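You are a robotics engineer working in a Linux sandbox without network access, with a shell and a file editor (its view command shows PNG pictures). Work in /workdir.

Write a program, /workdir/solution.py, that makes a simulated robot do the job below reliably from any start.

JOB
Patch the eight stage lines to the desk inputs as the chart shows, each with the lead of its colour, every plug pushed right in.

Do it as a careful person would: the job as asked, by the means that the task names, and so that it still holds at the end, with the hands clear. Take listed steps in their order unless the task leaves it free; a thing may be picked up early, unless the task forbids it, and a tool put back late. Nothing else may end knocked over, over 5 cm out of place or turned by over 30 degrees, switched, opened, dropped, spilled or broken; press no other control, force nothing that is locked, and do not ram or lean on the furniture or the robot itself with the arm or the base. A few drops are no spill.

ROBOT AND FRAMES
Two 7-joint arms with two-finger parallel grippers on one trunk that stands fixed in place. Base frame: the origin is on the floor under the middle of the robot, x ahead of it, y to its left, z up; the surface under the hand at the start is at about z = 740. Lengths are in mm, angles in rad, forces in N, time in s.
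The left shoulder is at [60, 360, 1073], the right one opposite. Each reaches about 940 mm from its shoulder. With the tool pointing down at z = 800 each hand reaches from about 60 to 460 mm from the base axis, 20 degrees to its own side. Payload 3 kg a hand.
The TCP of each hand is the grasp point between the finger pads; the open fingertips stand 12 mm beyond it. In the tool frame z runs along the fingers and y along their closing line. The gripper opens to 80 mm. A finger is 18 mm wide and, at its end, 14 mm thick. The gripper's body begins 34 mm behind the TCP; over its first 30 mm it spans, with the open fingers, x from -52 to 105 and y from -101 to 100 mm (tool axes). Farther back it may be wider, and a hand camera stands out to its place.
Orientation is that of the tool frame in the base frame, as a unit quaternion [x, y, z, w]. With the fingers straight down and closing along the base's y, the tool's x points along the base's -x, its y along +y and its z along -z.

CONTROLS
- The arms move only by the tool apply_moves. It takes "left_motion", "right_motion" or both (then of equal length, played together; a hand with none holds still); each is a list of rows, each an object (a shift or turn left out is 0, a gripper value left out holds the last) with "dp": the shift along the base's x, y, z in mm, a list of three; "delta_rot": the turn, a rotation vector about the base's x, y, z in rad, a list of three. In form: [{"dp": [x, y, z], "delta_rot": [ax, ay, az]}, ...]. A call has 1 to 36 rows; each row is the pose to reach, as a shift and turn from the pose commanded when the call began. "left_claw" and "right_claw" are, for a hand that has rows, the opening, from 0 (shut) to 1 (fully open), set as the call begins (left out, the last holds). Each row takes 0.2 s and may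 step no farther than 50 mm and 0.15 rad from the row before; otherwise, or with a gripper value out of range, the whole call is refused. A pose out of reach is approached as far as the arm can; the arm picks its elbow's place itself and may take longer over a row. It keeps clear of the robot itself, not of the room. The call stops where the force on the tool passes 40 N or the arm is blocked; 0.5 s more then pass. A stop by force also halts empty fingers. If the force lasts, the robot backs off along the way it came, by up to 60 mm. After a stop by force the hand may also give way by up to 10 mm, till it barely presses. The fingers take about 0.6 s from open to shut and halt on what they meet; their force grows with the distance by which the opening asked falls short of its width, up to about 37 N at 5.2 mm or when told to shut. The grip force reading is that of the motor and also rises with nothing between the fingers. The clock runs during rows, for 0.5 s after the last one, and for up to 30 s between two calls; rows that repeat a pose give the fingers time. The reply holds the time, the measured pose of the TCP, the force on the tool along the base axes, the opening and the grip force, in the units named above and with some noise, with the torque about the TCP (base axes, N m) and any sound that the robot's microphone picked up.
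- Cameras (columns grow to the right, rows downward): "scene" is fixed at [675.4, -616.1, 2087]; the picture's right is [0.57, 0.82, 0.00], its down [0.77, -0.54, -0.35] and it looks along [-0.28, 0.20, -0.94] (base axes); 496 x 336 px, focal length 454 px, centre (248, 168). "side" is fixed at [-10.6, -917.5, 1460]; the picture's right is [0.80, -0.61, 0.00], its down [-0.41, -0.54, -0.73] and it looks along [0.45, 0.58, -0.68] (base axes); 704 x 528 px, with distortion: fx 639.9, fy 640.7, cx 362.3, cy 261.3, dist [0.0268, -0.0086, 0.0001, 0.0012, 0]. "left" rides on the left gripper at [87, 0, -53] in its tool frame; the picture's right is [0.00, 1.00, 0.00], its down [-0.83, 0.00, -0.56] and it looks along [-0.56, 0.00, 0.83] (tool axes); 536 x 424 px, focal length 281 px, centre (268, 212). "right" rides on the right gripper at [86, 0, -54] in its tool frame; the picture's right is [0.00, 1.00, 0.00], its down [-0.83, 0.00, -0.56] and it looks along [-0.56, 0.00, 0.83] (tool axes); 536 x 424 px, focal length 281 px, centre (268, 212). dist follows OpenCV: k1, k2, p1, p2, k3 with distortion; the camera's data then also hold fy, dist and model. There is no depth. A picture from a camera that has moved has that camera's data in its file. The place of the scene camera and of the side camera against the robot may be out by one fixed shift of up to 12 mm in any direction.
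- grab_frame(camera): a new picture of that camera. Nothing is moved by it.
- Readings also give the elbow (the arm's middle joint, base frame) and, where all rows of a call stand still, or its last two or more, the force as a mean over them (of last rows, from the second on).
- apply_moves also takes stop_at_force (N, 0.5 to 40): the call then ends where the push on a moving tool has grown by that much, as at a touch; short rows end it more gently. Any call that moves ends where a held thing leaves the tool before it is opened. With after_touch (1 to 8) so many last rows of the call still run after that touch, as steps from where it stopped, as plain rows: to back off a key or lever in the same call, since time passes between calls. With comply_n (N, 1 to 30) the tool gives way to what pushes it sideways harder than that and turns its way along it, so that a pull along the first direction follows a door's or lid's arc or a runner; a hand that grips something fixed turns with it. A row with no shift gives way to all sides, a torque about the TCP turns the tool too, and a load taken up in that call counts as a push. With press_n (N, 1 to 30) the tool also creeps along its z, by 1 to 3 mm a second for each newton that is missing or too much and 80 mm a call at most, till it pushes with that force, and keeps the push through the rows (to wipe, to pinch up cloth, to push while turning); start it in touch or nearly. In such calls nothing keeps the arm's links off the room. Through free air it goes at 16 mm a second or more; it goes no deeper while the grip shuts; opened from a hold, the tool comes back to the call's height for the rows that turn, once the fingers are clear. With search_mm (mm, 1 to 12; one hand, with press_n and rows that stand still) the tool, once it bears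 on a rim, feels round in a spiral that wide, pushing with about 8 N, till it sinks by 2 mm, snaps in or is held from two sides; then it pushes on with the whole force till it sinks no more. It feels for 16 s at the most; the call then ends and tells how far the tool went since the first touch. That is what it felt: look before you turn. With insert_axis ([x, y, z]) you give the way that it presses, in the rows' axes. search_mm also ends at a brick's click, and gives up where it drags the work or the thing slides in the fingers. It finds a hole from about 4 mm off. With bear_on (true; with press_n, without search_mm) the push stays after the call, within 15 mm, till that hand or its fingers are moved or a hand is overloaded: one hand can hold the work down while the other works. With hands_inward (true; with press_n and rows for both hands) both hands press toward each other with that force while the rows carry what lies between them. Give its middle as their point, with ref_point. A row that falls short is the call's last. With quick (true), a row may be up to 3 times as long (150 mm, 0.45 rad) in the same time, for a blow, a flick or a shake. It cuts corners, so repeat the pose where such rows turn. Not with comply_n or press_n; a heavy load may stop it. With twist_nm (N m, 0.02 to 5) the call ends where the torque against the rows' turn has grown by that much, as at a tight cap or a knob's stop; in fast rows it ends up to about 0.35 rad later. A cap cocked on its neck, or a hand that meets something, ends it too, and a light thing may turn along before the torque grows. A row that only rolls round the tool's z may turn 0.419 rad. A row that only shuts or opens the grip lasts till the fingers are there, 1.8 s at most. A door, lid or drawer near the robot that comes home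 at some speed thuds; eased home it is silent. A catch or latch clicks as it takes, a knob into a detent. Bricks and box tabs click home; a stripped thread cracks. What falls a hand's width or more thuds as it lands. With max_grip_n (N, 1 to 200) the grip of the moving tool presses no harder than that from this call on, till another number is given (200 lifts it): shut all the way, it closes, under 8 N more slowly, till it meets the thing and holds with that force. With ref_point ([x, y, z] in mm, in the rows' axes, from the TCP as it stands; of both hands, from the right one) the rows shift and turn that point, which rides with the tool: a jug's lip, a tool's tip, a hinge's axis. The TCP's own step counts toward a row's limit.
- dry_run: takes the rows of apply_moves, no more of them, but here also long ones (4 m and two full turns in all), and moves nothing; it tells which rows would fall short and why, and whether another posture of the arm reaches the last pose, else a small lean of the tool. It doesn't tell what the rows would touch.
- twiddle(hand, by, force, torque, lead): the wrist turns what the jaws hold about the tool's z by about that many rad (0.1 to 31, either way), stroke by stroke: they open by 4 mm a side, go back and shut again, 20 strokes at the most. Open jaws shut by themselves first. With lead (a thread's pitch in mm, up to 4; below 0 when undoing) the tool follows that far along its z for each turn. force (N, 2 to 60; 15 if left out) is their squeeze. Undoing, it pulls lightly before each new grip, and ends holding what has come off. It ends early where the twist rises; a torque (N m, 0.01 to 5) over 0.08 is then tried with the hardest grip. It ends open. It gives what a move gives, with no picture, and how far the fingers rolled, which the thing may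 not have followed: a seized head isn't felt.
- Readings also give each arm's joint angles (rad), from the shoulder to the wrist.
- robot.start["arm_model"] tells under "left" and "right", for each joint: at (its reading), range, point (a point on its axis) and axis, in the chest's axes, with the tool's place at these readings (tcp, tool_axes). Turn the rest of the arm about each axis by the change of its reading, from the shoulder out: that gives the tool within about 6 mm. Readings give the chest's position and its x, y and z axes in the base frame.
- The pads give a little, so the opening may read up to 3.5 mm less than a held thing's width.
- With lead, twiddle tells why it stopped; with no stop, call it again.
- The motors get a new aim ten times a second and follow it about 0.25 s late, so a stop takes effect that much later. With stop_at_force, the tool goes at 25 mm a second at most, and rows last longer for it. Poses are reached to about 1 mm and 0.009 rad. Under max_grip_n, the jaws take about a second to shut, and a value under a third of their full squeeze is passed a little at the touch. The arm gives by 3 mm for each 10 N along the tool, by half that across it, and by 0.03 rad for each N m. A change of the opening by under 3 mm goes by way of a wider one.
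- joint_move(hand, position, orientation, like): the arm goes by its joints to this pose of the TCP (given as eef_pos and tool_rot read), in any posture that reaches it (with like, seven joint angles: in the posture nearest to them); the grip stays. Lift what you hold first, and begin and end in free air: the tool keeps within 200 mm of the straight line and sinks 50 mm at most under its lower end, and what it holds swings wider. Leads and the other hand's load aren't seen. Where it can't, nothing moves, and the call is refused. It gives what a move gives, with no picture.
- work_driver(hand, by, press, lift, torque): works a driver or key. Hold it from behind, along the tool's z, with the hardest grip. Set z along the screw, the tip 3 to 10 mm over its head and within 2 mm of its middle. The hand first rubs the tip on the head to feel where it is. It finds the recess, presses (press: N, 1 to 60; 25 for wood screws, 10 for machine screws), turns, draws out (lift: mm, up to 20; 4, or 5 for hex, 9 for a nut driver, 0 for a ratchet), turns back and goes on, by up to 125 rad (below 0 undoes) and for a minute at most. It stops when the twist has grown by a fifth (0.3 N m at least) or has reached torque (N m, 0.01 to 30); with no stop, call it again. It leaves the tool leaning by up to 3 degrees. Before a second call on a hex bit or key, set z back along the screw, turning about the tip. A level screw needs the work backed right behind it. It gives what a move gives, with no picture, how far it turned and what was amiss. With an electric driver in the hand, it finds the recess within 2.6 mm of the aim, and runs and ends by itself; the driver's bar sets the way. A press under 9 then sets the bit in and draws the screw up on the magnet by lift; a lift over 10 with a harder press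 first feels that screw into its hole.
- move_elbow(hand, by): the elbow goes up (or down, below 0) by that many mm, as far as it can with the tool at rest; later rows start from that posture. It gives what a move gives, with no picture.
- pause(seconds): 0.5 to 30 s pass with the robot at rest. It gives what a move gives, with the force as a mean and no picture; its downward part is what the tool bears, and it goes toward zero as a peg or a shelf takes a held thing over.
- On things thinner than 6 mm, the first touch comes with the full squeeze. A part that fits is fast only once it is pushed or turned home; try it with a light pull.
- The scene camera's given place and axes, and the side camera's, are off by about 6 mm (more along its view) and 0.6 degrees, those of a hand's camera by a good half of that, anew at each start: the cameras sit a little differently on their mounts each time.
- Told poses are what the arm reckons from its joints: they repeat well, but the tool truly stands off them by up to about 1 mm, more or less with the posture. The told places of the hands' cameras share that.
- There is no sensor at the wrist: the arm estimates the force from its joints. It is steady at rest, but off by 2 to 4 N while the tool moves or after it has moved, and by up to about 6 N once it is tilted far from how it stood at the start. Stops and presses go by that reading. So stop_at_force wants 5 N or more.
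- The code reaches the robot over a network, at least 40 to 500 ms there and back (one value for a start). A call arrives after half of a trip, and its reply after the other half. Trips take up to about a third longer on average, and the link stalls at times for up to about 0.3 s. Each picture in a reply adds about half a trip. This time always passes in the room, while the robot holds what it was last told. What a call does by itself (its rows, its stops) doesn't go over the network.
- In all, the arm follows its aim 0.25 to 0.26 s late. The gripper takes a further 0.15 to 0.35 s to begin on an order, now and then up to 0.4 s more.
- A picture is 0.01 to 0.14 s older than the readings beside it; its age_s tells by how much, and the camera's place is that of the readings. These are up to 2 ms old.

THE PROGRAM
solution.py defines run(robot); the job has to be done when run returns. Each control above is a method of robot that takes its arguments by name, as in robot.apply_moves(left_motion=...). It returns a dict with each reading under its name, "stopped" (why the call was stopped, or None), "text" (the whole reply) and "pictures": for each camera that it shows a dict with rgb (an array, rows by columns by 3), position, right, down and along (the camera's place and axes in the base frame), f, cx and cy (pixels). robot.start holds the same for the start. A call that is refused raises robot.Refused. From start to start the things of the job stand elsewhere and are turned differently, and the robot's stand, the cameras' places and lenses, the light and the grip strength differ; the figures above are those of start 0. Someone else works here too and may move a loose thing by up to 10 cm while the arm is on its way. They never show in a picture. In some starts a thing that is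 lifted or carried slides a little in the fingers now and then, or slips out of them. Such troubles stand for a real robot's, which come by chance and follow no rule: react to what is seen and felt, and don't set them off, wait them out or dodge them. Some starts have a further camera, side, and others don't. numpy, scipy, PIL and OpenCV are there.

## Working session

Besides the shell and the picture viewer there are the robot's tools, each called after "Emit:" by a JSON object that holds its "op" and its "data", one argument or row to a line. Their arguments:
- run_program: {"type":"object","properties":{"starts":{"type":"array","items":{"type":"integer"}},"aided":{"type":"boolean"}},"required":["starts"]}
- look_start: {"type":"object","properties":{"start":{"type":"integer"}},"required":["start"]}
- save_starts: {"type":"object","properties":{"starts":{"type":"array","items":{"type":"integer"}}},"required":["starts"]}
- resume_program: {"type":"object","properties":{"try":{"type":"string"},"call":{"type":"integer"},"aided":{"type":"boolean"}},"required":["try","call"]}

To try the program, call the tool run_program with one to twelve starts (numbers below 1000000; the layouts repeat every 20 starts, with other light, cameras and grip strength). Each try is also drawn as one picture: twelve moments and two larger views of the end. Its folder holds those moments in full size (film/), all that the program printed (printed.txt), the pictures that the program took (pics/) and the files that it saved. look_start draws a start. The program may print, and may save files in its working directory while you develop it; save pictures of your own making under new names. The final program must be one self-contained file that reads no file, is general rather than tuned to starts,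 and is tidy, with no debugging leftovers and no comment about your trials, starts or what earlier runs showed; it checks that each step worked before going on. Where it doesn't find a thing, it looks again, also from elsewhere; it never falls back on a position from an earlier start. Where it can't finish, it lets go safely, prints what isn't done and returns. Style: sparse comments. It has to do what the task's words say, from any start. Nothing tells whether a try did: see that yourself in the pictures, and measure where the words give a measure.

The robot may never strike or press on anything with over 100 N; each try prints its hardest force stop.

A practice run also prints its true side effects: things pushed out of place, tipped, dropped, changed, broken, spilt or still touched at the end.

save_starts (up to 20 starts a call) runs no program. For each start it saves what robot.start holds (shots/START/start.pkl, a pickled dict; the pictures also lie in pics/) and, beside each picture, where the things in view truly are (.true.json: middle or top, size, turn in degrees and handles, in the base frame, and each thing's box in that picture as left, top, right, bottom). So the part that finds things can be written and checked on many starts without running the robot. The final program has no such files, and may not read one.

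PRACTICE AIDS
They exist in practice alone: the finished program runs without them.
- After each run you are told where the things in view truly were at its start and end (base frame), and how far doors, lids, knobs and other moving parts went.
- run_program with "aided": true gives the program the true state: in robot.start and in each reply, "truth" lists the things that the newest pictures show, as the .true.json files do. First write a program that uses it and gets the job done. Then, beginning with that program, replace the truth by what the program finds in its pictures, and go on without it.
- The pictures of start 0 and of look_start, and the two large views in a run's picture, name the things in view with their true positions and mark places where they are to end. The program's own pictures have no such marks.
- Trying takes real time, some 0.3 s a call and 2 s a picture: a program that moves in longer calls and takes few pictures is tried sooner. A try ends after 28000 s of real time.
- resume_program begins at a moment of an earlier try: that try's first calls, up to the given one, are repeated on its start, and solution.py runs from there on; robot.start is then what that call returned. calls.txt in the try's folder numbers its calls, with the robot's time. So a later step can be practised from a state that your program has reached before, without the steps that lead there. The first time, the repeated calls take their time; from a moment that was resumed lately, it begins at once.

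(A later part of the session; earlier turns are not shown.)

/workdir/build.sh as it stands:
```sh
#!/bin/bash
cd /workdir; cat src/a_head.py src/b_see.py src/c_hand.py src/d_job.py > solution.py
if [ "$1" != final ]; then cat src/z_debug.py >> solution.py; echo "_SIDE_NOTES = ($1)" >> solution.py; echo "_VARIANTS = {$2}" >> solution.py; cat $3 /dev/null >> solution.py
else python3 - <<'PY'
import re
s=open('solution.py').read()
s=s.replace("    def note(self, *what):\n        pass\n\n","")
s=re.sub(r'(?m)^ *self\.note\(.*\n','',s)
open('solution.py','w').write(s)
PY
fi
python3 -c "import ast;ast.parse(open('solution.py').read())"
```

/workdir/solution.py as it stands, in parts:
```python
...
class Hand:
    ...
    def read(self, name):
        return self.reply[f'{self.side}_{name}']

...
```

```bash
cd /workdir && ./build.sh final && cat > tmp/lint.py <<'EOF'
import ast,builtins,re,sys
s=open('/workdir/solution.py').read(); t=ast.parse(s)
top=set()
for n in t.body:
    if isinstance(n,(ast.FunctionDef,ast.ClassDef)): top.add(n.name)
    elif isinstance(n,ast.Assign):
        for x in n.targets:
            top|={y.id for y in ast.walk(x) if isinstance(y,ast.Name)}
    elif isinstance(n,(ast.Import,ast.ImportFrom)):
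        top|={(a.asname or a.name).split('.')[0] for a in n.names}
loads={n.id for n in ast.walk(t) if isinstance(n,ast.Name) and isinstance(n.ctx,ast.Load)}
print('unused top',sorted(top-loads))
import symtable
def walk(tb):
    for sy in tb.get_symbols():
        if sy.is_global() and sy.is_referenced() and sy.get_name() not in top and not hasattr(builtins,sy.get_name()): print('undefined',tb.get_name(),sy.get_name())
    for c in tb.get_children(): walk(c)
walk(symtable.symtable(s,'s','exec'))
attrs={n.attr for n in ast.walk(t) if isinstance(n,ast.Attribute) and isinstance(n.ctx,ast.Load)}
for c in t.body:
    if isinstance(c,ast.ClassDef):
        for f in c.body:
            if isinstance(f,ast.FunctionDef) and f.name not in attrs and not f.name.startswith('__'): print('unused method',c.name,f.name)
for f in ast.walk(t):
    if isinstance(f,ast.FunctionDef):
        st={n.id for n in ast.walk(f) if isinstance(n,ast.Name) and isinstance(n.ctx,ast.Store)}|{a.arg for a in f.args.args}
        ld={n.id for n in ast.walk(f) if isinstance(n,ast.Name) and isinstance(n.ctx,ast.Load)}
        u=st-ld-{'_','self'}
        if u: print('unused local',f.name,u)
print([i+1 for i,l in enumerate(s.split('\n')) if len(l)>125])
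EOF
python3 tmp/lint.py; ./build.sh "" ""; cat src/a_head.py
```

```text
unused top ['run']
undefined top x
undefined top k
undefined top s
undefined top a
undefined top opening
[815, 1305]
"""Patch the stage lines to the desk inputs as the chart shows.

The right arm picks each plug off the board, swings it upright between the
fingers against the wall of the patch box, measures it in the hand camera and
presses it into its jack. Lengths are in mm.
"""
from collections import namedtuple
from contextlib import suppress
from itertools import product

import cv2
import numpy as np
from scipy.optimize import least_squares, linear_sum_assignment
from scipy.spatial.transform import Rotation

UP = np.array([0.0, 0.0, 1.0])

# The patch box in its own frame: x from the desk row to the stage row, z = 0 at the jacks' rims.
PANEL_Z = 797.5
BOARD = -48.5
BOX_SIDE, BOX_END = 74.0, 149.0
BOARD_EDGE, BOARD_THICKNESS = -183.0, 8.0
CHART_FOOT, CHART_END, CHART_LEAN = 148.0, 190.0, np.radians(25)
PITCH, RING_R = 34.0, 9.0
JACKS = np.array([[x, (3.5 - k) * PITCH, 0.0] for x in (28.0, -28.0) for k in range(8)])
JACK_NAMES = 'ABCDEFGH12345678'

# A plug, measured from its tip.
SHAFT_R, BARREL_R = 3.175, 7.0
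SHAFT_END, COLLAR_END, BARREL_END, BOOT_END = 30.0, 35.0, 64.0, 72.0
SHAFT_RINGS = (7.8, 13.8)
GRIP_AT = 56.5
PAD_DEPTH = 6.0

PALETTE = {
    'red': (200, 42, 36), 'orange': (228, 112, 38), 'yellow': (222, 175, 35), 'green': (48, 142, 62),
    'blue': (40, 80, 178), 'purple': (118, 60, 160), 'white': (222, 220, 214), 'grey': (135, 135, 133),
}


def unit(v):
    v = np.asarray(v, float)
    return v / np.maximum(np.linalg.norm(v, axis=-1, keepdims=True), 1e-9)


def turn(vec):
    return Rotation.from_rotvec(vec).as_matrix()


def turn_between(a, b):
    return Rotation.from_matrix(b @ a.T).as_rotvec()


def tool(yaw, tilt=0.0, roll=0.0):
    """Tool axes (degrees). Yaw 0 has the camera toward the robot; tilt raises the camera."""
    yaw, tilt, roll = np.radians([yaw, tilt, roll])
    return turn([0, 0, yaw]) @ turn([0, tilt, 0]) @ turn([roll, 0, 0]) @ np.diag([-1.0, 1.0, -1.0])


def opponent(rgb):
    """Log brightness and two log colour differences, which shadows hardly change."""
    lg = np.log(np.asarray(rgb, np.float32) + 14.0)
    r, g, b = lg[..., 0], lg[..., 1], lg[..., 2]
    return np.stack([(r + g + b) / 3, r - g, (r + g) / 2 - b], -1)


class View:
    """A picture with its camera's place, corrected by the error of the camera's mount."""

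    def __init__(self, pic, mount=None):
        self.rgb = np.ascontiguousarray(pic['rgb'])
        self.f = float(pic['f'])
        self.centre = np.array([pic['cx'], pic['cy']], float) - 0.5
        self.told_pos = np.array(pic['position'], float)
        self.told_axes = np.column_stack([pic['right'], pic['down'], pic['along']]).astype(float)
        self.feat = cv2.GaussianBlur(opponent(self.rgb), (0, 0), 0.7)
        self.remount(np.zeros(6) if mount is None else mount)

    def remount(self, mount):
        self.pos = self.told_pos + self.told_axes @ mount[:3]
        self.axes = self.told_axes @ turn(mount[3:])

    def project(self, points):
        c = (np.asarray(points, float) - self.pos) @ self.axes
        return self.centre + self.f * c[..., :2] / np.maximum(c[..., 2:], 1.0)

    def inside(self, points, margin=2):
        uv = self.project(points)
        size = np.array(self.rgb.shape[1::-1])
        return np.all((uv >= margin) & (uv < size - margin), -1)

    def sample(self, points, image=None):
        image = self.feat if image is None else image
        uv = self.project(points).astype(np.float32)
        flat = uv.reshape(uv.shape[0], -1, 2)
        out = cv2.remap(image, flat, None, cv2.INTER_LINEAR, borderMode=cv2.BORDER_REPLICATE)
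        return out.reshape(uv.shape[:-1] + image.shape[2:])


def plane_grid(centre, half, step):
    """Points of a level square; rows run along x, columns along y."""
    t = np.arange(-half, half + step / 2, step)
    x, y = np.meshgrid(t, t, indexing='ij')
    return np.asarray(centre, float) + np.stack([x, y, 0 * x], -1)


class Box:
    def __init__(self, origin, yaw):
        self.origin, self.yaw = np.array(origin, float), float(yaw)
        self.axes = turn([0, 0, np.radians(yaw)])

    def world(self, p):
        return self.origin + np.asarray(p, float) @ self.axes.T

    def local(self, p):
        return (np.asarray(p, float) - self.origin) @ self.axes

    def tool(self, yaw, tilt=0.0, roll=0.0):
        return tool(self.yaw + yaw, tilt, roll)


def find_box(view, around):
    """Best match of two rows of bright rings on a dark panel; returns (score up to 1, box)."""
    step = 2.0
    grid = plane_grid([around[0], around[1], PANEL_Z], 480, step)
    light = view.sample(grid)[..., 0]
    r = np.linalg.norm(plane_grid([0, 0, 0], 18, step), axis=-1)
    disc, halo = (r > 3) & (r < RING_R), (r > RING_R + 2) & (r < RING_R + 6)
    rings = cv2.filter2D(light, -1, (disc / disc.sum() - halo / halo.sum()).astype(np.float32))
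    rings = np.clip(rings / 0.45, -1, 1) * view.inside(grid)
    gaps = np.vstack([JACKS + [0, PITCH / 2, 0], JACKS[[7, 15]] - [0, PITCH / 2, 0], JACKS[:8] * [0.3, 1, 1]])
    pad = 80
    rings = np.pad(rings, pad).astype(np.float32)
    bright = np.maximum(rings, 0)
    n = len(grid)
    best = (-1.0, None)
    for yaw in np.arange(-45, 46, 1.5):
        score = np.zeros((n, n), np.float32)
        for points, image, sign in ((JACKS, rings, 1), (gaps, bright, -1)):
            for i, j, _ in np.rint(points @ turn([0, 0, np.radians(yaw)]).T / step).astype(int) + pad:
                score += image[i:i + n, j:j + n] * np.float32(sign / len(points))
        i = np.unravel_index(np.argmax(score), score.shape)
        if score[i] > best[0]:
            best = (float(score[i]), Box(grid[i], yaw))
    return best


def ring_centre(view, guess, reach):
    """Centre of the jack's ring within `reach` of the guess, on the guess's level, or None."""
    step = 0.5
    grid = plane_grid(guess, reach + RING_R + 3, step)
    if not view.inside(guess, 12):
        return None
    light = view.sample(grid)[..., 0]
    r = np.linalg.norm(plane_grid([0, 0, 0], RING_R + 3, step), axis=-1)
    on, off = (r > 5) & (r < RING_R - 0.5), (r > RING_R + 0.5) & (r < RING_R + 3)
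    score = cv2.filter2D(light, -1, (on / on.sum() - off / off.sum()).astype(np.float32))
    score[np.linalg.norm(grid - guess, axis=-1) > reach] = -1
    centre = grid[np.unravel_index(np.argmax(score), score.shape)]
    angle = np.linspace(0, 2 * np.pi, 36, endpoint=False)
    rays = np.stack([np.cos(angle), np.sin(angle), 0 * angle], -1)
    radii = np.arange(RING_R - 2.5, RING_R + 2.6, 0.2)
    points = centre + rays[:, None] * radii[:, None]
    profile = np.exp(view.sample(points)[..., 0])
    fall = np.maximum(profile[:, :-1] - profile[:, 1:], 0) ** 2
    edge = fall @ (radii[:-1] + 0.1) / (fall.sum(1) + 1e-9)
    good = (profile[:, :4].mean(1) > 1.25 * profile[:, -4:].mean(1)) & view.inside(points[:, -1])
    design = np.column_stack([rays[:, :2], np.ones(len(rays))])
    for limit in (0.9, 0.5, 0.4):
        if good.sum() < 24:
            return None
        fit = np.linalg.lstsq(design[good], edge[good], rcond=None)[0]
        good &= np.abs(design @ fit - edge) < limit
    if good.sum() < 24 or abs(fit[2] - RING_R) > 0.9:
        return None
    return centre + [fit[0], fit[1], 0.0]


def calibrate(views, box):
    """Fit the camera's mount and the box to the rings in several views; returns (mount, box, error)."""
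    x = np.r_[np.zeros(6), box.origin, box.yaw]
    for reach in (12.0, 4.0, 2.5):
        jacks = Box(x[6:9], x[9]).world(JACKS)
        sights = []
        for view in views:
            view.remount(x[:6])
            found = [(k, ring_centre(view, jack, reach)) for k, jack in enumerate(jacks)]
            found = [(k, c) for k, c in found if c is not None]
            if len(found) >= 4:
                sights.append((view, [k for k, _ in found], view.project([c for _, c in found])))
        if len(sights) < 3:
            return np.zeros(6), box, np.inf

        def errors(x):
            jacks = Box(x[6:9], x[9]).world(JACKS)
            out = [x[:3] / 15, x[3:6] / 0.03]
            for view, index, uv in sights:
                view.remount(x[:6])
                out.append((view.project(jacks[index]) - uv).ravel())
            return np.concatenate(out)

        fit = least_squares(errors, x, loss='soft_l1', f_scale=0.7, x_scale=[1, 1, 1, .01, .01, .01, 1, 1, 1, .3])
        x = fit.x
    for view in views:
        view.remount(x[:6])
    return x[:6], Box(x[6:9], x[9]), float(np.sqrt(np.mean(fit.fun[6:] ** 2)))


def panel_print(view, box, margin=0):
    """The lettering and rings of the box's panel as seen from above, 1 mm a pixel, and where it is in view."""
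    x, y = np.mgrid[6 - BOX_SIDE - margin:BOX_SIDE + margin - 5, 6 - BOX_END - margin:BOX_END + margin - 5]
    grid = box.world(np.stack([x, y, 0 * x - 1], -1))
    light = np.ascontiguousarray(view.sample(grid)[..., 0])
    detail = cv2.GaussianBlur(light, (0, 0), 0.7) - cv2.GaussianBlur(light, (0, 0), 3.0)
    seen = view.inside(grid, 4).astype(np.float32)
    return np.clip(detail, -0.25, 0.25) * seen, seen


def panel_lettering(views, box):
    """The panel's print as the views agree on it, without the jacks."""
    prints = np.ma.stack([np.ma.masked_array(image, seen == 0) for image, seen in (panel_print(v, box) for v in views)])
    x, y = np.mgrid[6 - BOX_SIDE:BOX_SIDE - 5, 6 - BOX_END:BOX_END - 5]
    apart = np.hypot(x[..., None] - JACKS[:, 0], y[..., None] - JACKS[:, 1]).min(-1)
    return (np.ma.median(prints, 0).filled(0) * (apart > RING_R + 5)).astype(np.float32)


def match_panel(view, box, template, margin, yaws):
    """Where the panel's print lies best, near the box's last place; returns (likeness up to 1, box)."""
    def summit(a, b, c):
        return 0.5 * (a - c) / min(a - 2 * b + c, -1e-9)

    found = []
    for yaw in yaws:
        turned = Box(box.origin, box.yaw + yaw)
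        image, seen = panel_print(view, turned, margin)
        shown = np.maximum(cv2.matchTemplate(seen, template ** 2, cv2.TM_CCORR), 0.25 * (template ** 2).sum())
        like = cv2.matchTemplate(image, template, cv2.TM_CCORR) / shown
        i, j = np.add(np.unravel_index(np.argmax(like[1:-1, 1:-1]), np.subtract(like.shape, 2)), 1)
        shift = np.clip([summit(*like[i - 1:i + 2, j]), summit(*like[i, j - 1:j + 2])], -1, 1) + [i, j] - margin
        found.append(np.r_[like[i, j], turned.world([*shift, 0]), turned.yaw])
    found = np.array(found)
    k = 1 + np.argmax(found[1:-1, 0])
    at = k + np.clip(summit(*found[k - 1:k + 2, 0]), -1, 1)
    best = [np.interp(at, np.arange(len(found)), column) for column in found.T]
    return best[0], Box(best[1:4], best[4])
```

```bash
cd /workdir && cat src/b_see.py
```

```text
def name_colours(rgb):
    """Names for eight colours that are the palette in some order, and the worst misfit."""
    seen, known = opponent(rgb), opponent(list(PALETTE.values()))
    seen, known = seen - seen.mean(0), known - known.mean(0)
    seen[:, 1:] *= known[:, 1:].std() / max(seen[:, 1:].std(), 1e-3)
    cost = np.linalg.norm(seen[:, None] - known, axis=-1)
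    rows, columns = linear_sum_assignment(cost ** 2)
    return [list(PALETTE)[k] for k in columns], cost[rows, columns].max()


def read_chart(view):
    """Read the chart's diagram; returns {colour: (stage jack, desk jack)} or None."""
    light = view.feat[..., 0]
    paper = cv2.GaussianBlur(cv2.dilate(light, np.ones((61, 61))), (0, 0), 15)
    up, right = view.axes[2, :2], -view.axes[1, :2]
    dots = np.float32([[0.1 + 0.1146 * k, v] for v in (0.309, 0.691) for k in range(8)])
    for depth in (0.75, 0.95, 0.55, 1.15):
        dark = cv2.morphologyEx((light < paper - depth).astype(np.uint8), cv2.MORPH_OPEN, np.ones((3, 3)))
        for outline in cv2.findContours(dark, cv2.RETR_LIST, cv2.CHAIN_APPROX_NONE)[0]:
            hull = cv2.convexHull(outline)
            quad = cv2.approxPolyDP(hull, 0.02 * cv2.arcLength(hull, True), True)[:, 0].astype(np.float32)
            if len(quad) != 4 or cv2.contourArea(quad) < 5000:
                continue
            order = [np.argmax(quad @ (unit(right) * a + unit(up) * b)) for a, b in ((-1, 1), (1, 1), (1, -1), (-1, -1))]
            if len(set(order)) < 4:
                continue
            warp = cv2.getPerspectiveTransform(np.float32([[0, 0], [1, 0], [1, 1], [0, 1]]), quad[order])
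            spots = np.clip(cv2.perspectiveTransform(dots[None], warp)[0], 0, np.array(light.shape[::-1]) - 1)
            rgb = np.array([cv2.getRectSubPix(view.rgb, (3, 3), tuple(map(float, s))).mean((0, 1)) for s in spots])
            (stage, misfit_a), (desk, misfit_b) = name_colours(rgb[:8]), name_colours(rgb[8:])
            if max(misfit_a, misfit_b) < 0.4:
                return {c: (stage.index(c), 8 + desk.index(c)) for c in PALETTE}
    return None


class Plug:
    """A plug's tip, and its axis from the tip toward the cable."""

    def __init__(self, tip, axis, score=0.0, colour=None):
        self.tip, self.axis, self.score, self.colour = np.array(tip, float), unit(axis), score, colour

    def at(self, s):
        return self.tip + np.multiply.outer(s, self.axis)

    @property
    def middle(self):
        return self.at(50.0)


def plug_edges():
    """A plug's edges as (weight, sign, points); a point is (s, radius, angle, step in s, step in radius).

    The angle runs round the plug from the side that faces the camera. With a sign, the step must lead to brighter;
    an edge with a weight below 0 must not be there.
    """
    edges = []
    for side in (-90, 90):
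        for first, last, r0, r1, weight, sign in (
                (36, 43, 7, 7, 1, 0), (44, 51, 7, 7, 1, 0), (53, 60, 7, 7, 1, 0), (31, 34, 7, 7, .5, 0),
                (4, 14, SHAFT_R, SHAFT_R, .8, 0), (16, 27, SHAFT_R, SHAFT_R, .8, 0), (66, 71, 4.2, 3.4, 1, 1),
                (-6, -2, SHAFT_R - 0.5, SHAFT_R - 0.5, -.6, 0)):
            edges.append((weight, sign, [(s, r, side, 0, 1) for s, r in np.linspace((first, r0), (last, r1), 4)]))
        edges.append((.4, 0, [(SHAFT_END, r, side, -1, 0) for r in (5, 5.5, 6, 6.5)]))
        edges.append((.7, 0, [(COLLAR_END, 7, side * a, 1, 0) for a in (.1, .25, .4, .55)]))
    edges.append((2, 1, [(BARREL_END, 4.6, a, -1, 0) for a in (-40, -15, 15, 40)]))
    edges.append((.7, 1, [(BOOT_END, 3.0, a, 1, 0) for a in (-15, -5, 5, 15)]))
    edges.append((.7, 0, [(0.3, r, 90, -1, 0) for r in (-1.2, -.4, .4, 1.2)]))
    weight, sign, points = zip(*edges)
    return np.array(weight) / np.maximum(weight, 0).sum(), np.array(sign), np.array(points, float)


EDGE_WEIGHT, EDGE_SIGN, EDGE_POINTS = plug_edges()
BOOT_EDGES = EDGE_POINTS[:, 0, 0] == 66
HELD_WEIGHT = EDGE_WEIGHT * np.select([EDGE_POINTS[:, 0, 0] == s for s in (-6, 0.3, SHAFT_END, COLLAR_END)], [0, 0, 0, 2], 1)
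SEATED_WEIGHT = EDGE_WEIGHT * np.select([EDGE_POINTS[:, 0, 0] <= SHAFT_END, EDGE_POINTS[:, 0, 0] == COLLAR_END], [0, 3], 1)
BARREL_POINTS = np.array([(s, 7, a) for s in (39, 45, 51, 57) for a in (-35, 0, 35)], float)


def on_plug(view, tips, axes, s, r, angle):
    """Points on the surface of each of several plugs, as the view's camera faces them."""
    side = unit(np.cross(axes, tips + 40 * axes - view.pos))
    face = np.cross(axes, side)
    a = np.radians(angle)
    local = np.stack([s, r * np.cos(a), r * np.sin(a)], -1)
    out = tips[:, None] + local.reshape(-1, 3) @ np.stack([axes, face, side], 1)
    return out.reshape((len(tips),) + local.shape)


def colour_misfit(feat, colour):
    """How far colours (as from opponent) are from a lead's colour in hue and strength; 1 is the limit."""
    want = opponent(PALETTE[colour])[1:]
    size = np.linalg.norm(want)
    if size < 0.2:
        return np.linalg.norm(feat[..., 1:], axis=-1) / 0.3
    along, across = feat[..., 1:] @ want / size, feat[..., 1:] @ [-want[1], want[0]] / size
    hue = np.arctan2(across, along) / (0.3 if want[1] > 0.5 else 0.5)
    return np.hypot(hue, np.maximum(0.8 - along / size, 0) / 0.45)


def plug_scores(view, tips, axes, gap, colour=None, weight=EDGE_WEIGHT):
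    """How well plugs at these poses fit the picture's edges, sampled `gap` to either side."""
    s, r, angle, ds, dr = np.moveaxis(EDGE_POINTS, -1, 0)
    inner, outer = (view.sample(on_plug(view, tips, axes, s + g * ds, r + g * dr, angle)) for g in (-gap, gap))
    step = (outer - inner).mean(2)
    size = np.linalg.norm(step * [1, 1.3, 1.3], axis=-1)
    size = np.where(EDGE_SIGN > 0, np.maximum(step[..., 0], 0) * 0.6, size)
    score = (size / (size + 0.2)) @ weight
    barrel = view.sample(on_plug(view, tips, axes, *BARREL_POINTS.T))
    score -= 0.25 * np.minimum(barrel.std(1) @ [0.6, 1, 1], 1)
    boot = inner[..., 0][:, BOOT_EDGES].mean((1, 2))
    score -= 0.5 * np.clip(0.3 - (barrel[..., 0].mean(1) - boot), 0, 0.5)
    if colour:
        score -= 0.15 * np.clip(colour_misfit(barrel, colour) - 0.6, 0, 1.5).mean(1)
    return score


def refine_plug(views, plug, spread, floors, colour=None, rounds=7):
    """Climb to the best pose near a guess that rests on one of the floors; spread is (level, height, heading, slope)."""
    rng = np.random.default_rng(0)
    mean = np.r_[plug.at(45.0), np.arctan2(plug.axis[1], plug.axis[0]), np.arcsin(np.clip(plug.axis[2], -1, 1))]
    root = np.diag([spread[0], *spread]).astype(float)
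    scale = np.linalg.norm(views[-1].pos - mean[:3]) / views[-1].f
    for k in range(rounds + 1):
        x = mean + rng.standard_normal((160, 5)) @ root.T if k < rounds else mean[None]
        axes = np.stack([np.cos(x[:, 3]) * np.cos(x[:, 4]), np.sin(x[:, 3]) * np.cos(x[:, 4]), np.sin(x[:, 4])], -1)
        tips = x[:, :3] - 45 * axes
        gap = max(2.0 - 0.3 * k, 1.4 * scale, 0.9)
        score = np.mean([plug_scores(v, tips, axes, gap, colour) for v in views], 0)
        lowest = tips[:, 2] + (np.outer(axes[:, 2], [2, SHAFT_END, BARREL_END]) - [SHAFT_R, BARREL_R, BARREL_R]).min(1)
        score -= np.minimum(0.02 * np.maximum(min(floors) - lowest - 0.7, 0), 0.2)
        score -= np.minimum(0.004 * np.abs(np.subtract.outer(lowest, floors)).min(1), 0.03)
        score -= 0.03 * np.abs(x[:, 4])
        if k == rounds:
            return Plug(tips[0], axes[0], float(score[0]), colour)
        best = x[np.argsort(score)[-16:]]
        offsets = best - mean
        root = np.linalg.cholesky(0.6 * offsets.T @ offsets / len(best) + 0.12 * root @ root.T + 1e-10 * np.eye(5))
        mean = best.mean(0)


def peaks(image, floor, count, size):
    top = (image >= cv2.dilate(image, np.ones((size, size)))) & (image > floor)
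    index = np.argwhere(top)
    return index[np.argsort(-image[top])[:count]]


def plug_seeds(view, centre, half, colour):
    """Spots of a level that look like a boot or a barrel, each with its distance from the plug's tip."""
    grid = plane_grid(centre, half, 1.5)
    feat = view.sample(grid)
    seen = view.inside(grid, 4)
    light = np.ascontiguousarray(feat[..., 0])

    def blur(image, mm):
        return cv2.GaussianBlur(image, (0, 0), mm / 1.5)

    boots = blur(cv2.morphologyEx(light, cv2.MORPH_BLACKHAT, cv2.getStructuringElement(cv2.MORPH_ELLIPSE, (9, 9))), 2.5)
    seeds = [(grid[i, j], 68.0) for i, j in peaks(boots * seen, 0.15, 60, 7)]
    if colour:
        match = blur(np.exp(-colour_misfit(feat, colour) ** 2).astype(np.float32), 4)
        if colour in ('white', 'grey'):
            match *= np.clip(blur(light, 4) - blur(light, 14), 0, 0.5) * 2
        seeds += [(grid[i, j], 49.5) for i, j in peaks((match - 0.5 * blur(match, 14)) * seen, 0.1, 14, 7)]
    return seeds


def find_plugs(views, centre, half, colour=None, slopes=(0.05,), lifts=(0.0,), count=6):
    """Plugs whose tips rest on the level of `centre`, or by one of the lifts above it; best first."""
    centre, view = np.asarray(centre, float), views[-1]
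    heading, lift = (a.ravel() for a in np.meshgrid(np.radians(np.arange(0, 360, 7.5)), lifts))
    seeds = plug_seeds(view, centre + [0, 0, BARREL_R], half, colour)
    guesses = []
    for slope in slopes:
        axes = np.stack([np.cos(heading) * np.cos(slope), np.sin(heading) * np.cos(slope), 0 * heading + np.sin(slope)], -1)
        rough = []
        for point, s in seeds:
            height = centre[2] + lift + max(BARREL_R + (s - SHAFT_END) * np.sin(slope), SHAFT_R + s * np.sin(slope))
            ray = point - view.pos
            tips = view.pos + np.outer((height - view.pos[2]) / ray[2], ray) - s * axes
            score = np.mean([plug_scores(v, tips, axes, 2.2, colour) for v in views], 0)
            k = np.argmax(score)
            rough.append(Plug(tips[k], axes[k], score[k]))
        guesses += sorted(rough, key=lambda p: -p.score)[:count]
    spread = (1.8, 0.5, 0.07, 0.03) if len(views) == 1 else (1.8, 2.0, 0.07, 0.08)
    floors = centre[2] + np.minimum(lifts, 0)
    return distinct(view, [refine_plug(views, p, spread, floors, colour) for p in guesses])


def apart(view, a, b):
    """Distance of two points across the line of sight."""
    return np.linalg.norm(np.cross(a - b, unit(b - view.pos)))


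def distinct(view, plugs):
    """The best of each group of plugs that are in the same place in the picture, best first."""
    kept = []
    for plug in sorted(plugs, key=lambda p: -p.score):
        if all(apart(view, plug.middle, other.middle) > 12 for other in kept):
            kept.append(plug)
    return kept


def barrel_colour(view, plug):
    """The barrel's colour (as from opponent) and how much brighter it is than its surroundings."""
    tips, axes = plug.tip[None], plug.axis[None]
    s, r, angle = BARREL_POINTS.T
    barrel = np.median(view.sample(on_plug(view, tips, axes, s, r, angle))[0], 0)
    around = view.sample(on_plug(view, tips, axes, s, r + 7 + angle / 20, np.where(np.arange(len(s)) % 2, 90, -90)))[0]
    return barrel, barrel[0] - np.percentile(around[:, 0], 70)


def held_plug(views, colour, play):
    """The plug between the pads, from views in the tool's frame; play is by how much (rad) it may lean."""
    rng = np.random.default_rng(0)
    usual, scatter = np.array([0.6, 0.0, GRIP_AT + 5.0, -0.03]), np.array([1.0, 1.5, 5.0, play])
    s, angle = np.broadcast_arrays(np.add.outer(SHAFT_RINGS, [-1.3, 0, 1.3])[..., None], [-30.0, -10, 10, 30])
    mean, root = usual, np.diag(np.maximum(scatter, [1.8, 0, 0, 0.06]))
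    for k in range(12):
        x = mean + rng.standard_normal((500, 4)) @ root.T
        axes = np.stack([np.sin(x[:, 3]), 0 * x[:, 3], -np.cos(x[:, 3])], -1)
        tips = x[:, :3] * [1, 1, 0] + [0, 0, PAD_DEPTH] - (x[:, 2:3] - PAD_DEPTH) * axes
        score = -0.015 * (((x - usual) / scatter) ** 2).sum(1)
        for view in views:
            light = view.sample(on_plug(view, tips, axes, s, SHAFT_R, angle))[..., 0].mean(-1)
            rings = np.maximum(np.minimum(light[..., 0], light[..., 2]) - light[..., 1], 0)
            edges = plug_scores(view, tips, axes, max(1.6 - 0.2 * k, 0.5), colour, HELD_WEIGHT)
            score += (edges + 0.1 * (rings / (rings + 0.1)).sum(1)) / len(views)
        best = np.argsort(score)[-40:]
        offsets = x[best] - mean
        root = np.linalg.cholesky(0.6 * offsets.T @ offsets / len(best) + 0.15 * root @ root.T)
        mean = x[best].mean(0)
    return Plug(tips[best].mean(0), axes[best].mean(0), float(score[best].mean()), colour)


def standing_out(views, jack, colour):
    """How much evidence the views hold of a plug of this colour in the jack, and how far it stands out."""
    lifts = np.arange(-4, 24, 0.5)
    tips, axes = jack + np.outer(lifts - SHAFT_END, UP), np.tile(UP, (len(lifts), 1))
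    total = np.zeros(len(lifts))
    for view in views:
        if view.inside(jack + np.outer([0, 55], UP), 12).all() and unit(view.pos - jack - 25 * UP)[2] < 0.87:
            score = plug_scores(view, tips, axes, 1.0, colour, SEATED_WEIGHT)
            total += score * (score.max() > 0.28)
    return total.max(), lifts[np.argmax(total)]
```

Emit:
{"op": "run_program", "data": {
  "starts": [58,59,60,61,62,63,64,65]
}}

```text
start 58: the program ran to its end; ended at 1345 s after 543 calls; force stops 1, the hardest at 40 N; side effects: none; picture: runs/025_start58/film.png
truly, at the start (base frame, mm): red patch lead middle [373.0, -488.0, 752.0]; red plug middle [354.0, -391.0, 756.0], turned 0.0 degrees; red plug middle [392.0, -391.0, 756.0], turned -180.0 degrees; orange patch lead middle [528.0, 148.0, 752.0]; orange plug middle [510.0, 51.0, 756.0], turned -179.0 degrees; orange plug middle [548.0, 51.0, 756.0], turned -1.0 degrees; green patch lead middle [608.0, -487.0, 752.0]; green plug middle [588.0, -391.0, 756.0], turned -2.0 degrees; green plug middle [626.0, -391.0, 756.0], turned -1.0 degrees; purple patch lead middle [452.0, -487.0, 752.0]; purple plug middle [432.0, -391.0, 756.0], turned -180.0 degrees; purple plug middle [470.0, -391.0, 756.0], turned 0.0 degrees; blue patch lead middle [607.0, 148.0, 752.0]; blue plug middle [588.0, 51.0, 756.0], turned 0.0 degrees; blue plug middle [626.0, 51.0, 756.0], turned -180.0 degrees; yellow patch lead middle [372.0, 148.0, 752.0]
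truly, at the end (base frame, mm): red patch lead middle [533.0, -101.0, 843.0]; red plug middle [538.0, -51.0, 803.0], turned 125.0 degrees; red plug middle [482.0, -85.0, 803.0], turned 126.0 degrees; orange patch lead middle [491.0, -97.0, 852.0]; orange plug middle [482.0, -51.0, 803.0], turned -84.0 degrees; orange plug middle [538.0, -85.0, 803.0], turned 134.0 degrees; green patch lead middle [525.0, -133.0, 828.0]; green plug middle [482.0, -187.0, 803.0], turned 141.0 degrees; green plug middle [538.0, -119.0, 803.0], turned -27.0 degrees; purple patch lead middle [523.0, -164.0, 836.0]; purple plug middle [538.0, -153.0, 804.0], turned -45.0 degrees; purple plug middle [482.0, -119.0, 803.0], turned 126.0 degrees; blue patch lead middle [542.0, -235.0, 836.0]; blue plug middle [482.0, -255.0, 803.0], turned -55.0 degrees; blue plug middle [538.0, -187.0, 803.0], turned 154.0 degrees; yellow patch lead middle [539.0, -181.0, 824.0]
All eight leads are patched.
real 3000

start 59: the program ran to its end; ended at 1343 s after 540 calls; force stops 1, the hardest at 40 N; side effects: none; picture: runs/025_start59/film.png
truly, at the start (base frame, mm): red patch lead middle [323.0, -538.0, 752.0]; red plug middle [304.0, -441.0, 756.0], turned 0.0 degrees; red plug middle [342.0, -441.0, 756.0], turned -180.0 degrees; orange patch lead middle [478.0, 98.0, 752.0]; orange plug middle [460.0, 1.0, 756.0], turned -179.0 degrees; orange plug middle [498.0, 1.0, 756.0], turned -1.0 degrees; green patch lead middle [558.0, -537.0, 752.0]; green plug middle [538.0, -441.0, 756.0], turned -2.0 degrees; green plug middle [576.0, -441.0, 756.0], turned -1.0 degrees; purple patch lead middle [402.0, -538.0, 752.0]; purple plug middle [382.0, -441.0, 756.0],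 turned -180.0 degrees; purple plug middle [420.0, -441.0, 756.0], turned 0.0 degrees; blue patch lead middle [557.0, 98.0, 752.0]; blue plug middle [538.0, 1.0, 756.0], turned 0.0 degrees; blue plug middle [576.0, 1.0, 756.0], turned -180.0 degrees; yellow patch lead middle [322.0, 98.0, 752.0]
truly, at the end (base frame, mm): red patch lead middle [480.0, -154.0, 847.0]; red plug middle [488.0, -101.0, 803.0], turned 124.0 degrees; red plug middle [432.0, -135.0, 803.0], turned 127.0 degrees; orange patch lead middle [474.0, -146.0, 842.0]; orange plug middle [432.0, -101.0, 803.0], turned -54.0 degrees; orange plug middle [488.0, -135.0, 803.0], turned 134.0 degrees; green patch lead middle [479.0, -182.0, 828.0]; green plug middle [432.0, -237.0, 803.0], turned 141.0 degrees; green plug middle [488.0, -169.0, 803.0], turned -27.0 degrees; purple patch lead middle [475.0, -216.0, 841.0]; purple plug middle [488.0, -203.0, 803.0], turned -47.0 degrees; purple plug middle [432.0, -169.0, 803.0], turned 127.0 degrees; blue patch lead middle [487.0, -285.0, 830.0]; blue plug middle [432.0, -305.0, 803.0], turned -84.0 degrees; blue plug middle [488.0, -237.0, 803.0], turned 35.0 degrees; yellow patch lead middle [487.0, -230.0, 825.0]
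All eight leads are patched.
real 3001

start 60: the program ran to its end; ended at 1443 s after 615 calls; force stops 0; side effects: none; picture: runs/025_start60/film.png
truly, at the start (base frame, mm): red patch lead middle [325.0, -631.0, 752.0]; red plug middle [306.0, -534.0, 756.0], turned 0.0 degrees; red plug middle [344.0, -534.0, 756.0], turned -180.0 degrees; orange patch lead middle [481.0, 4.0, 752.0]; orange plug middle [462.0, -92.0, 756.0], turned -179.0 degrees; orange plug middle [500.0, -92.0, 756.0], turned -1.0 degrees; green patch lead middle [560.0, -631.0, 752.0]; green plug middle [540.0, -534.0, 756.0], turned -2.0 degrees; green plug middle [578.0, -534.0, 756.0], turned -1.0 degrees; purple patch lead middle [404.0, -631.0, 752.0]; purple plug middle [384.0, -534.0, 756.0], turned -180.0 degrees; purple plug middle [422.0, -534.0, 756.0], turned 0.0 degrees; blue patch lead middle [559.0, 4.0, 752.0]; blue plug middle [540.0, -92.0, 756.0], turned 0.0 degrees; blue plug middle [578.0, -92.0, 756.0], turned -180.0 degrees; yellow patch lead middle [325.0, 5.0, 752.0]
truly, at the end (base frame, mm): red patch lead middle [482.0, -246.0, 849.0]; red plug middle [490.0, -194.0, 803.0], turned 124.0 degrees; red plug middle [434.0, -228.0, 803.0], turned 126.0 degrees; orange patch lead middle [460.0, -238.0, 841.0]; orange plug middle [435.0, -194.0, 803.0], turned -85.0 degrees; orange plug middle [490.0, -228.0, 804.0], turned 135.0 degrees; green patch lead middle [482.0, -276.0, 825.0]; green plug middle [434.0, -330.0, 804.0], turned 142.0 degrees; green plug middle [490.0, -262.0, 803.0], turned -55.0 degrees; purple patch lead middle [452.0, -311.0, 845.0]; purple plug middle [490.0, -296.0, 803.0], turned -95.0 degrees;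 purple plug middle [434.0, -262.0, 803.0], turned 95.0 degrees; blue patch lead middle [458.0, -354.0, 832.0]; blue plug middle [434.0, -398.0, 803.0], turned -82.0 degrees; blue plug middle [490.0, -330.0, 803.0], turned 152.0 degrees; yellow patch lead middle [487.0, -322.0, 825.0]
All eight leads are patched.
real 3308

start 61: the program ran to its end; ended at 1376 s after 549 calls; force stops 0; side effects: none; picture: runs/025_start61/film.png
truly, at the start (base frame, mm): red patch lead middle [323.0, -538.0, 752.0]; red plug middle [304.0, -441.0, 756.0], turned 0.0 degrees; red plug middle [342.0, -441.0, 756.0], turned -180.0 degrees; orange patch lead middle [478.0, 98.0, 752.0]; orange plug middle [460.0, 1.0, 756.0], turned -179.0 degrees; orange plug middle [498.0, 1.0, 756.0], turned -1.0 degrees; green patch lead middle [558.0, -537.0, 752.0]; green plug middle [538.0, -441.0, 756.0], turned -2.0 degrees; green plug middle [576.0, -441.0, 756.0], turned -1.0 degrees; purple patch lead middle [402.0, -538.0, 752.0]; purple plug middle [382.0, -441.0, 756.0], turned -180.0 degrees; purple plug middle [420.0, -441.0, 756.0], turned 0.0 degrees; blue patch lead middle [557.0, 98.0, 752.0]; blue plug middle [538.0, 1.0, 756.0], turned 0.0 degrees; blue plug middle [576.0, 1.0, 756.0], turned -180.0 degrees; yellow patch lead middle [322.0, 98.0, 752.0]
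truly, at the end (base frame, mm): red patch lead middle [483.0, -150.0, 844.0]; red plug middle [488.0, -101.0, 804.0], turned -26.0 degrees; red plug middle [432.0, -135.0, 803.0], turned 126.0 degrees; orange patch lead middle [441.0, -147.0, 855.0]; orange plug middle [432.0, -101.0, 803.0], turned -84.0 degrees; orange plug middle [488.0, -135.0, 803.0], turned 135.0 degrees; green patch lead middle [478.0, -182.0, 830.0]; green plug middle [432.0, -237.0, 803.0], turned 142.0 degrees; green plug middle [488.0, -169.0, 803.0], turned -26.0 degrees; purple patch lead middle [475.0, -209.0, 837.0]; purple plug middle [488.0, -203.0, 803.0], turned 5.0 degrees; purple plug middle [432.0, -169.0, 803.0], turned 96.0 degrees; blue patch lead middle [458.0, -247.0, 836.0]; blue plug middle [432.0, -305.0, 803.0], turned -55.0 degrees; blue plug middle [488.0, -237.0, 803.0], turned 151.0 degrees; yellow patch lead middle [488.0, -230.0, 826.0]
All eight leads are patched.
real 3057

start 62: the program ran to its end; ended at 2327 s after 849 calls; force stops 0; side effects: none; picture: runs/025_start62/film.png
truly, at the start (base frame, mm): red patch lead middle [323.0, -638.0, 752.0]; red plug middle [304.0, -541.0, 756.0], turned 0.0 degrees; red plug middle [342.0, -541.0, 756.0], turned -180.0 degrees; orange patch lead middle [478.0, -2.0, 752.0]; orange plug middle [460.0, -99.0, 756.0], turned -179.0 degrees; orange plug middle [498.0, -99.0, 756.0], turned -1.0 degrees; green patch lead middle [558.0, -637.0, 752.0]; green plug middle [538.0, -541.0, 756.0], turned -2.0 degrees; green plug middle [576.0, -541.0, 756.0], turned -1.0 degrees; purple patch lead middle [402.0, -638.0, 752.0]; purple plug middle [382.0, -541.0, 756.0], turned -180.0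 degrees; purple plug middle [420.0, -541.0, 756.0], turned 0.0 degrees; blue patch lead middle [557.0, -2.0, 752.0]; blue plug middle [538.0, -99.0, 756.0], turned 0.0 degrees; blue plug middle [576.0, -99.0, 756.0], turned -180.0 degrees; yellow patch lead middle [322.0, -2.0, 752.0]
truly, at the end (base frame, mm): red patch lead middle [463.0, -247.0, 842.0]; red plug middle [488.0, -201.0, 803.0], turned -26.0 degrees; red plug middle [432.0, -235.0, 803.0], turned 97.0 degrees; orange patch lead middle [450.0, -247.0, 843.0]; orange plug middle [432.0, -201.0, 803.0], turned -54.0 degrees; orange plug middle [488.0, -235.0, 803.0], turned 131.0 degrees; green patch lead middle [475.0, -282.0, 829.0]; green plug middle [433.0, -337.0, 803.0], turned 141.0 degrees; green plug middle [488.0, -269.0, 803.0], turned -27.0 degrees; purple patch lead middle [474.0, -318.0, 837.0]; purple plug middle [488.0, -303.0, 803.0], turned -47.0 degrees; purple plug middle [432.0, -269.0, 803.0], turned 110.0 degrees; blue patch lead middle [453.0, -380.0, 839.0]; blue plug middle [432.0, -405.0, 803.0], turned 95.0 degrees; blue plug middle [488.0, -337.0, 803.0], turned 155.0 degrees; yellow patch lead middle [489.0, -332.0, 832.0]
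All eight leads are patched.
real 4698

start 63: the program ran to its end; ended at 1429 s after 573 calls; force stops 0; side effects: none; picture: runs/025_start63/film.png
truly, at the start (base frame, mm): red patch lead middle [323.0, -488.0, 752.0]; red plug middle [304.0, -391.0, 756.0], turned 0.0 degrees; red plug middle [342.0, -391.0, 756.0], turned -180.0 degrees; orange patch lead middle [478.0, 148.0, 752.0]; orange plug middle [460.0, 51.0, 756.0], turned -179.0 degrees; orange plug middle [498.0, 51.0, 756.0], turned -1.0 degrees; green patch lead middle [558.0, -487.0, 752.0]; green plug middle [538.0, -391.0, 756.0], turned -2.0 degrees; green plug middle [576.0, -391.0, 756.0], turned -1.0 degrees; purple patch lead middle [402.0, -488.0, 752.0]; purple plug middle [382.0, -391.0, 756.0], turned -180.0 degrees; purple plug middle [420.0, -391.0, 756.0], turned 0.0 degrees; blue patch lead middle [557.0, 148.0, 752.0]; blue plug middle [538.0, 51.0, 756.0], turned 0.0 degrees; blue plug middle [576.0, 51.0, 756.0], turned -180.0 degrees; yellow patch lead middle [322.0, 148.0, 752.0]
truly, at the end (base frame, mm): red patch lead middle [473.0, -98.0, 831.0]; red plug middle [489.0, -51.0, 803.0], turned 154.0 degrees; red plug middle [433.0, -85.0, 803.0], turned 97.0 degrees; orange patch lead middle [465.0, -93.0, 844.0]; orange plug middle [433.0, -51.0, 803.0], turned -83.0 degrees; orange plug middle [489.0, -85.0, 804.0], turned 135.0 degrees; green patch lead middle [474.0, -135.0, 835.0]; green plug middle [433.0, -187.0, 803.0], turned 142.0 degrees; green plug middle [489.0, -119.0, 803.0], turned -56.0 degrees; purple patch lead middle [477.0, -167.0, 839.0]; purple plug middle [489.0, -153.0, 803.0], turned -44.0 degrees; purple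 plug middle [433.0, -119.0, 803.0], turned 126.0 degrees; blue patch lead middle [491.0, -227.0, 833.0]; blue plug middle [433.0, -255.0, 803.0], turned -85.0 degrees; blue plug middle [488.0, -187.0, 803.0], turned 153.0 degrees; yellow patch lead middle [487.0, -192.0, 827.0]
All eight leads are patched.
real 3315

start 64: the program ran to its end; ended at 1319 s after 524 calls; force stops 2, the hardest at 40 N; side effects: none; picture: runs/025_start64/film.png
truly, at the start (base frame, mm): red patch lead middle [373.0, -488.0, 752.0]; red plug middle [354.0, -391.0, 756.0], turned 0.0 degrees; red plug middle [392.0, -391.0, 756.0], turned -180.0 degrees; orange patch lead middle [528.0, 148.0, 752.0]; orange plug middle [510.0, 51.0, 756.0], turned -179.0 degrees; orange plug middle [548.0, 51.0, 756.0], turned -1.0 degrees; green patch lead middle [608.0, -487.0, 752.0]; green plug middle [588.0, -391.0, 756.0], turned -2.0 degrees; green plug middle [626.0, -391.0, 756.0], turned -1.0 degrees; purple patch lead middle [452.0, -487.0, 752.0]; purple plug middle [432.0, -391.0, 756.0], turned -180.0 degrees; purple plug middle [470.0, -391.0, 756.0], turned 0.0 degrees; blue patch lead middle [607.0, 148.0, 752.0]; blue plug middle [588.0, 51.0, 756.0], turned 0.0 degrees; blue plug middle [626.0, 51.0, 756.0], turned -180.0 degrees; yellow patch lead middle [372.0, 148.0, 752.0]
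truly, at the end (base frame, mm): red patch lead middle [529.0, -103.0, 842.0]; red plug middle [538.0, -51.0, 803.0], turned 125.0 degrees; red plug middle [482.0, -85.0, 803.0], turned 126.0 degrees; orange patch lead middle [502.0, -97.0, 843.0]; orange plug middle [482.0, -51.0, 803.0], turned -84.0 degrees; orange plug middle [538.0, -85.0, 803.0], turned 164.0 degrees; green patch lead middle [522.0, -136.0, 827.0]; green plug middle [482.0, -187.0, 804.0], turned 172.0 degrees; green plug middle [538.0, -119.0, 803.0], turned -56.0 degrees; purple patch lead middle [524.0, -167.0, 842.0]; purple plug middle [538.0, -153.0, 803.0], turned -47.0 degrees; purple plug middle [482.0, -119.0, 803.0], turned 126.0 degrees; blue patch lead middle [541.0, -227.0, 840.0]; blue plug middle [482.0, -255.0, 803.0], turned -55.0 degrees; blue plug middle [538.0, -187.0, 803.0], turned 33.0 degrees; yellow patch lead middle [540.0, -189.0, 831.0]
All eight leads are patched.
real 2888

start 65: the program ran to its end; ended at 1436 s after 597 calls; force stops 1, the hardest at 40 N; side effects: none; picture: runs/025_start65/film.png
truly, at the start (base frame, mm): red patch lead middle [373.0, -488.0, 752.0]; red plug middle [354.0, -391.0, 756.0], turned 0.0 degrees; red plug middle [392.0, -391.0, 756.0], turned -180.0 degrees; orange patch lead middle [528.0, 148.0, 752.0]; orange plug middle [510.0, 51.0, 756.0], turned -179.0 degrees; orange plug middle [548.0, 51.0, 756.0], turned -1.0 degrees; green patch lead middle [608.0, -487.0, 752.0]; green plug middle [588.0, -391.0, 756.0], turned -2.0 degrees; green plug middle [626.0, -391.0, 756.0], turned -1.0 degrees; purple patch lead middle [452.0, -487.0, 752.0]; purple plug middle [432.0, -391.0, 756.0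], turned -180.0 degrees; purple plug middle [470.0, -391.0, 756.0], turned 0.0 degrees; blue patch lead middle [607.0, 148.0, 752.0]; blue plug middle [588.0, 51.0, 756.0], turned 0.0 degrees; blue plug middle [626.0, 51.0, 756.0], turned -180.0 degrees; yellow patch lead middle [372.0, 148.0, 752.0]
truly, at the end (base frame, mm): red patch lead middle [496.0, -78.0, 841.0]; red plug middle [538.0, -51.0, 803.0], turned -27.0 degrees; red plug middle [482.0, -85.0, 803.0], turned 96.0 degrees; orange patch lead middle [528.0, -87.0, 849.0]; orange plug middle [483.0, -51.0, 803.0], turned -69.0 degrees; orange plug middle [538.0, -85.0, 803.0], turned 134.0 degrees; green patch lead middle [502.0, -137.0, 833.0]; green plug middle [482.0, -187.0, 803.0], turned 172.0 degrees; green plug middle [538.0, -119.0, 803.0], turned -56.0 degrees; purple patch lead middle [504.0, -168.0, 855.0]; purple plug middle [539.0, -153.0, 803.0], turned -16.0 degrees; purple plug middle [483.0, -119.0, 803.0], turned 96.0 degrees; blue patch lead middle [545.0, -243.0, 833.0]; blue plug middle [482.0, -255.0, 803.0], turned -55.0 degrees; blue plug middle [538.0, -187.0, 803.0], turned 5.0 degrees; yellow patch lead middle [542.0, -177.0, 840.0]
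All eight leads are patched.
real 3379
```

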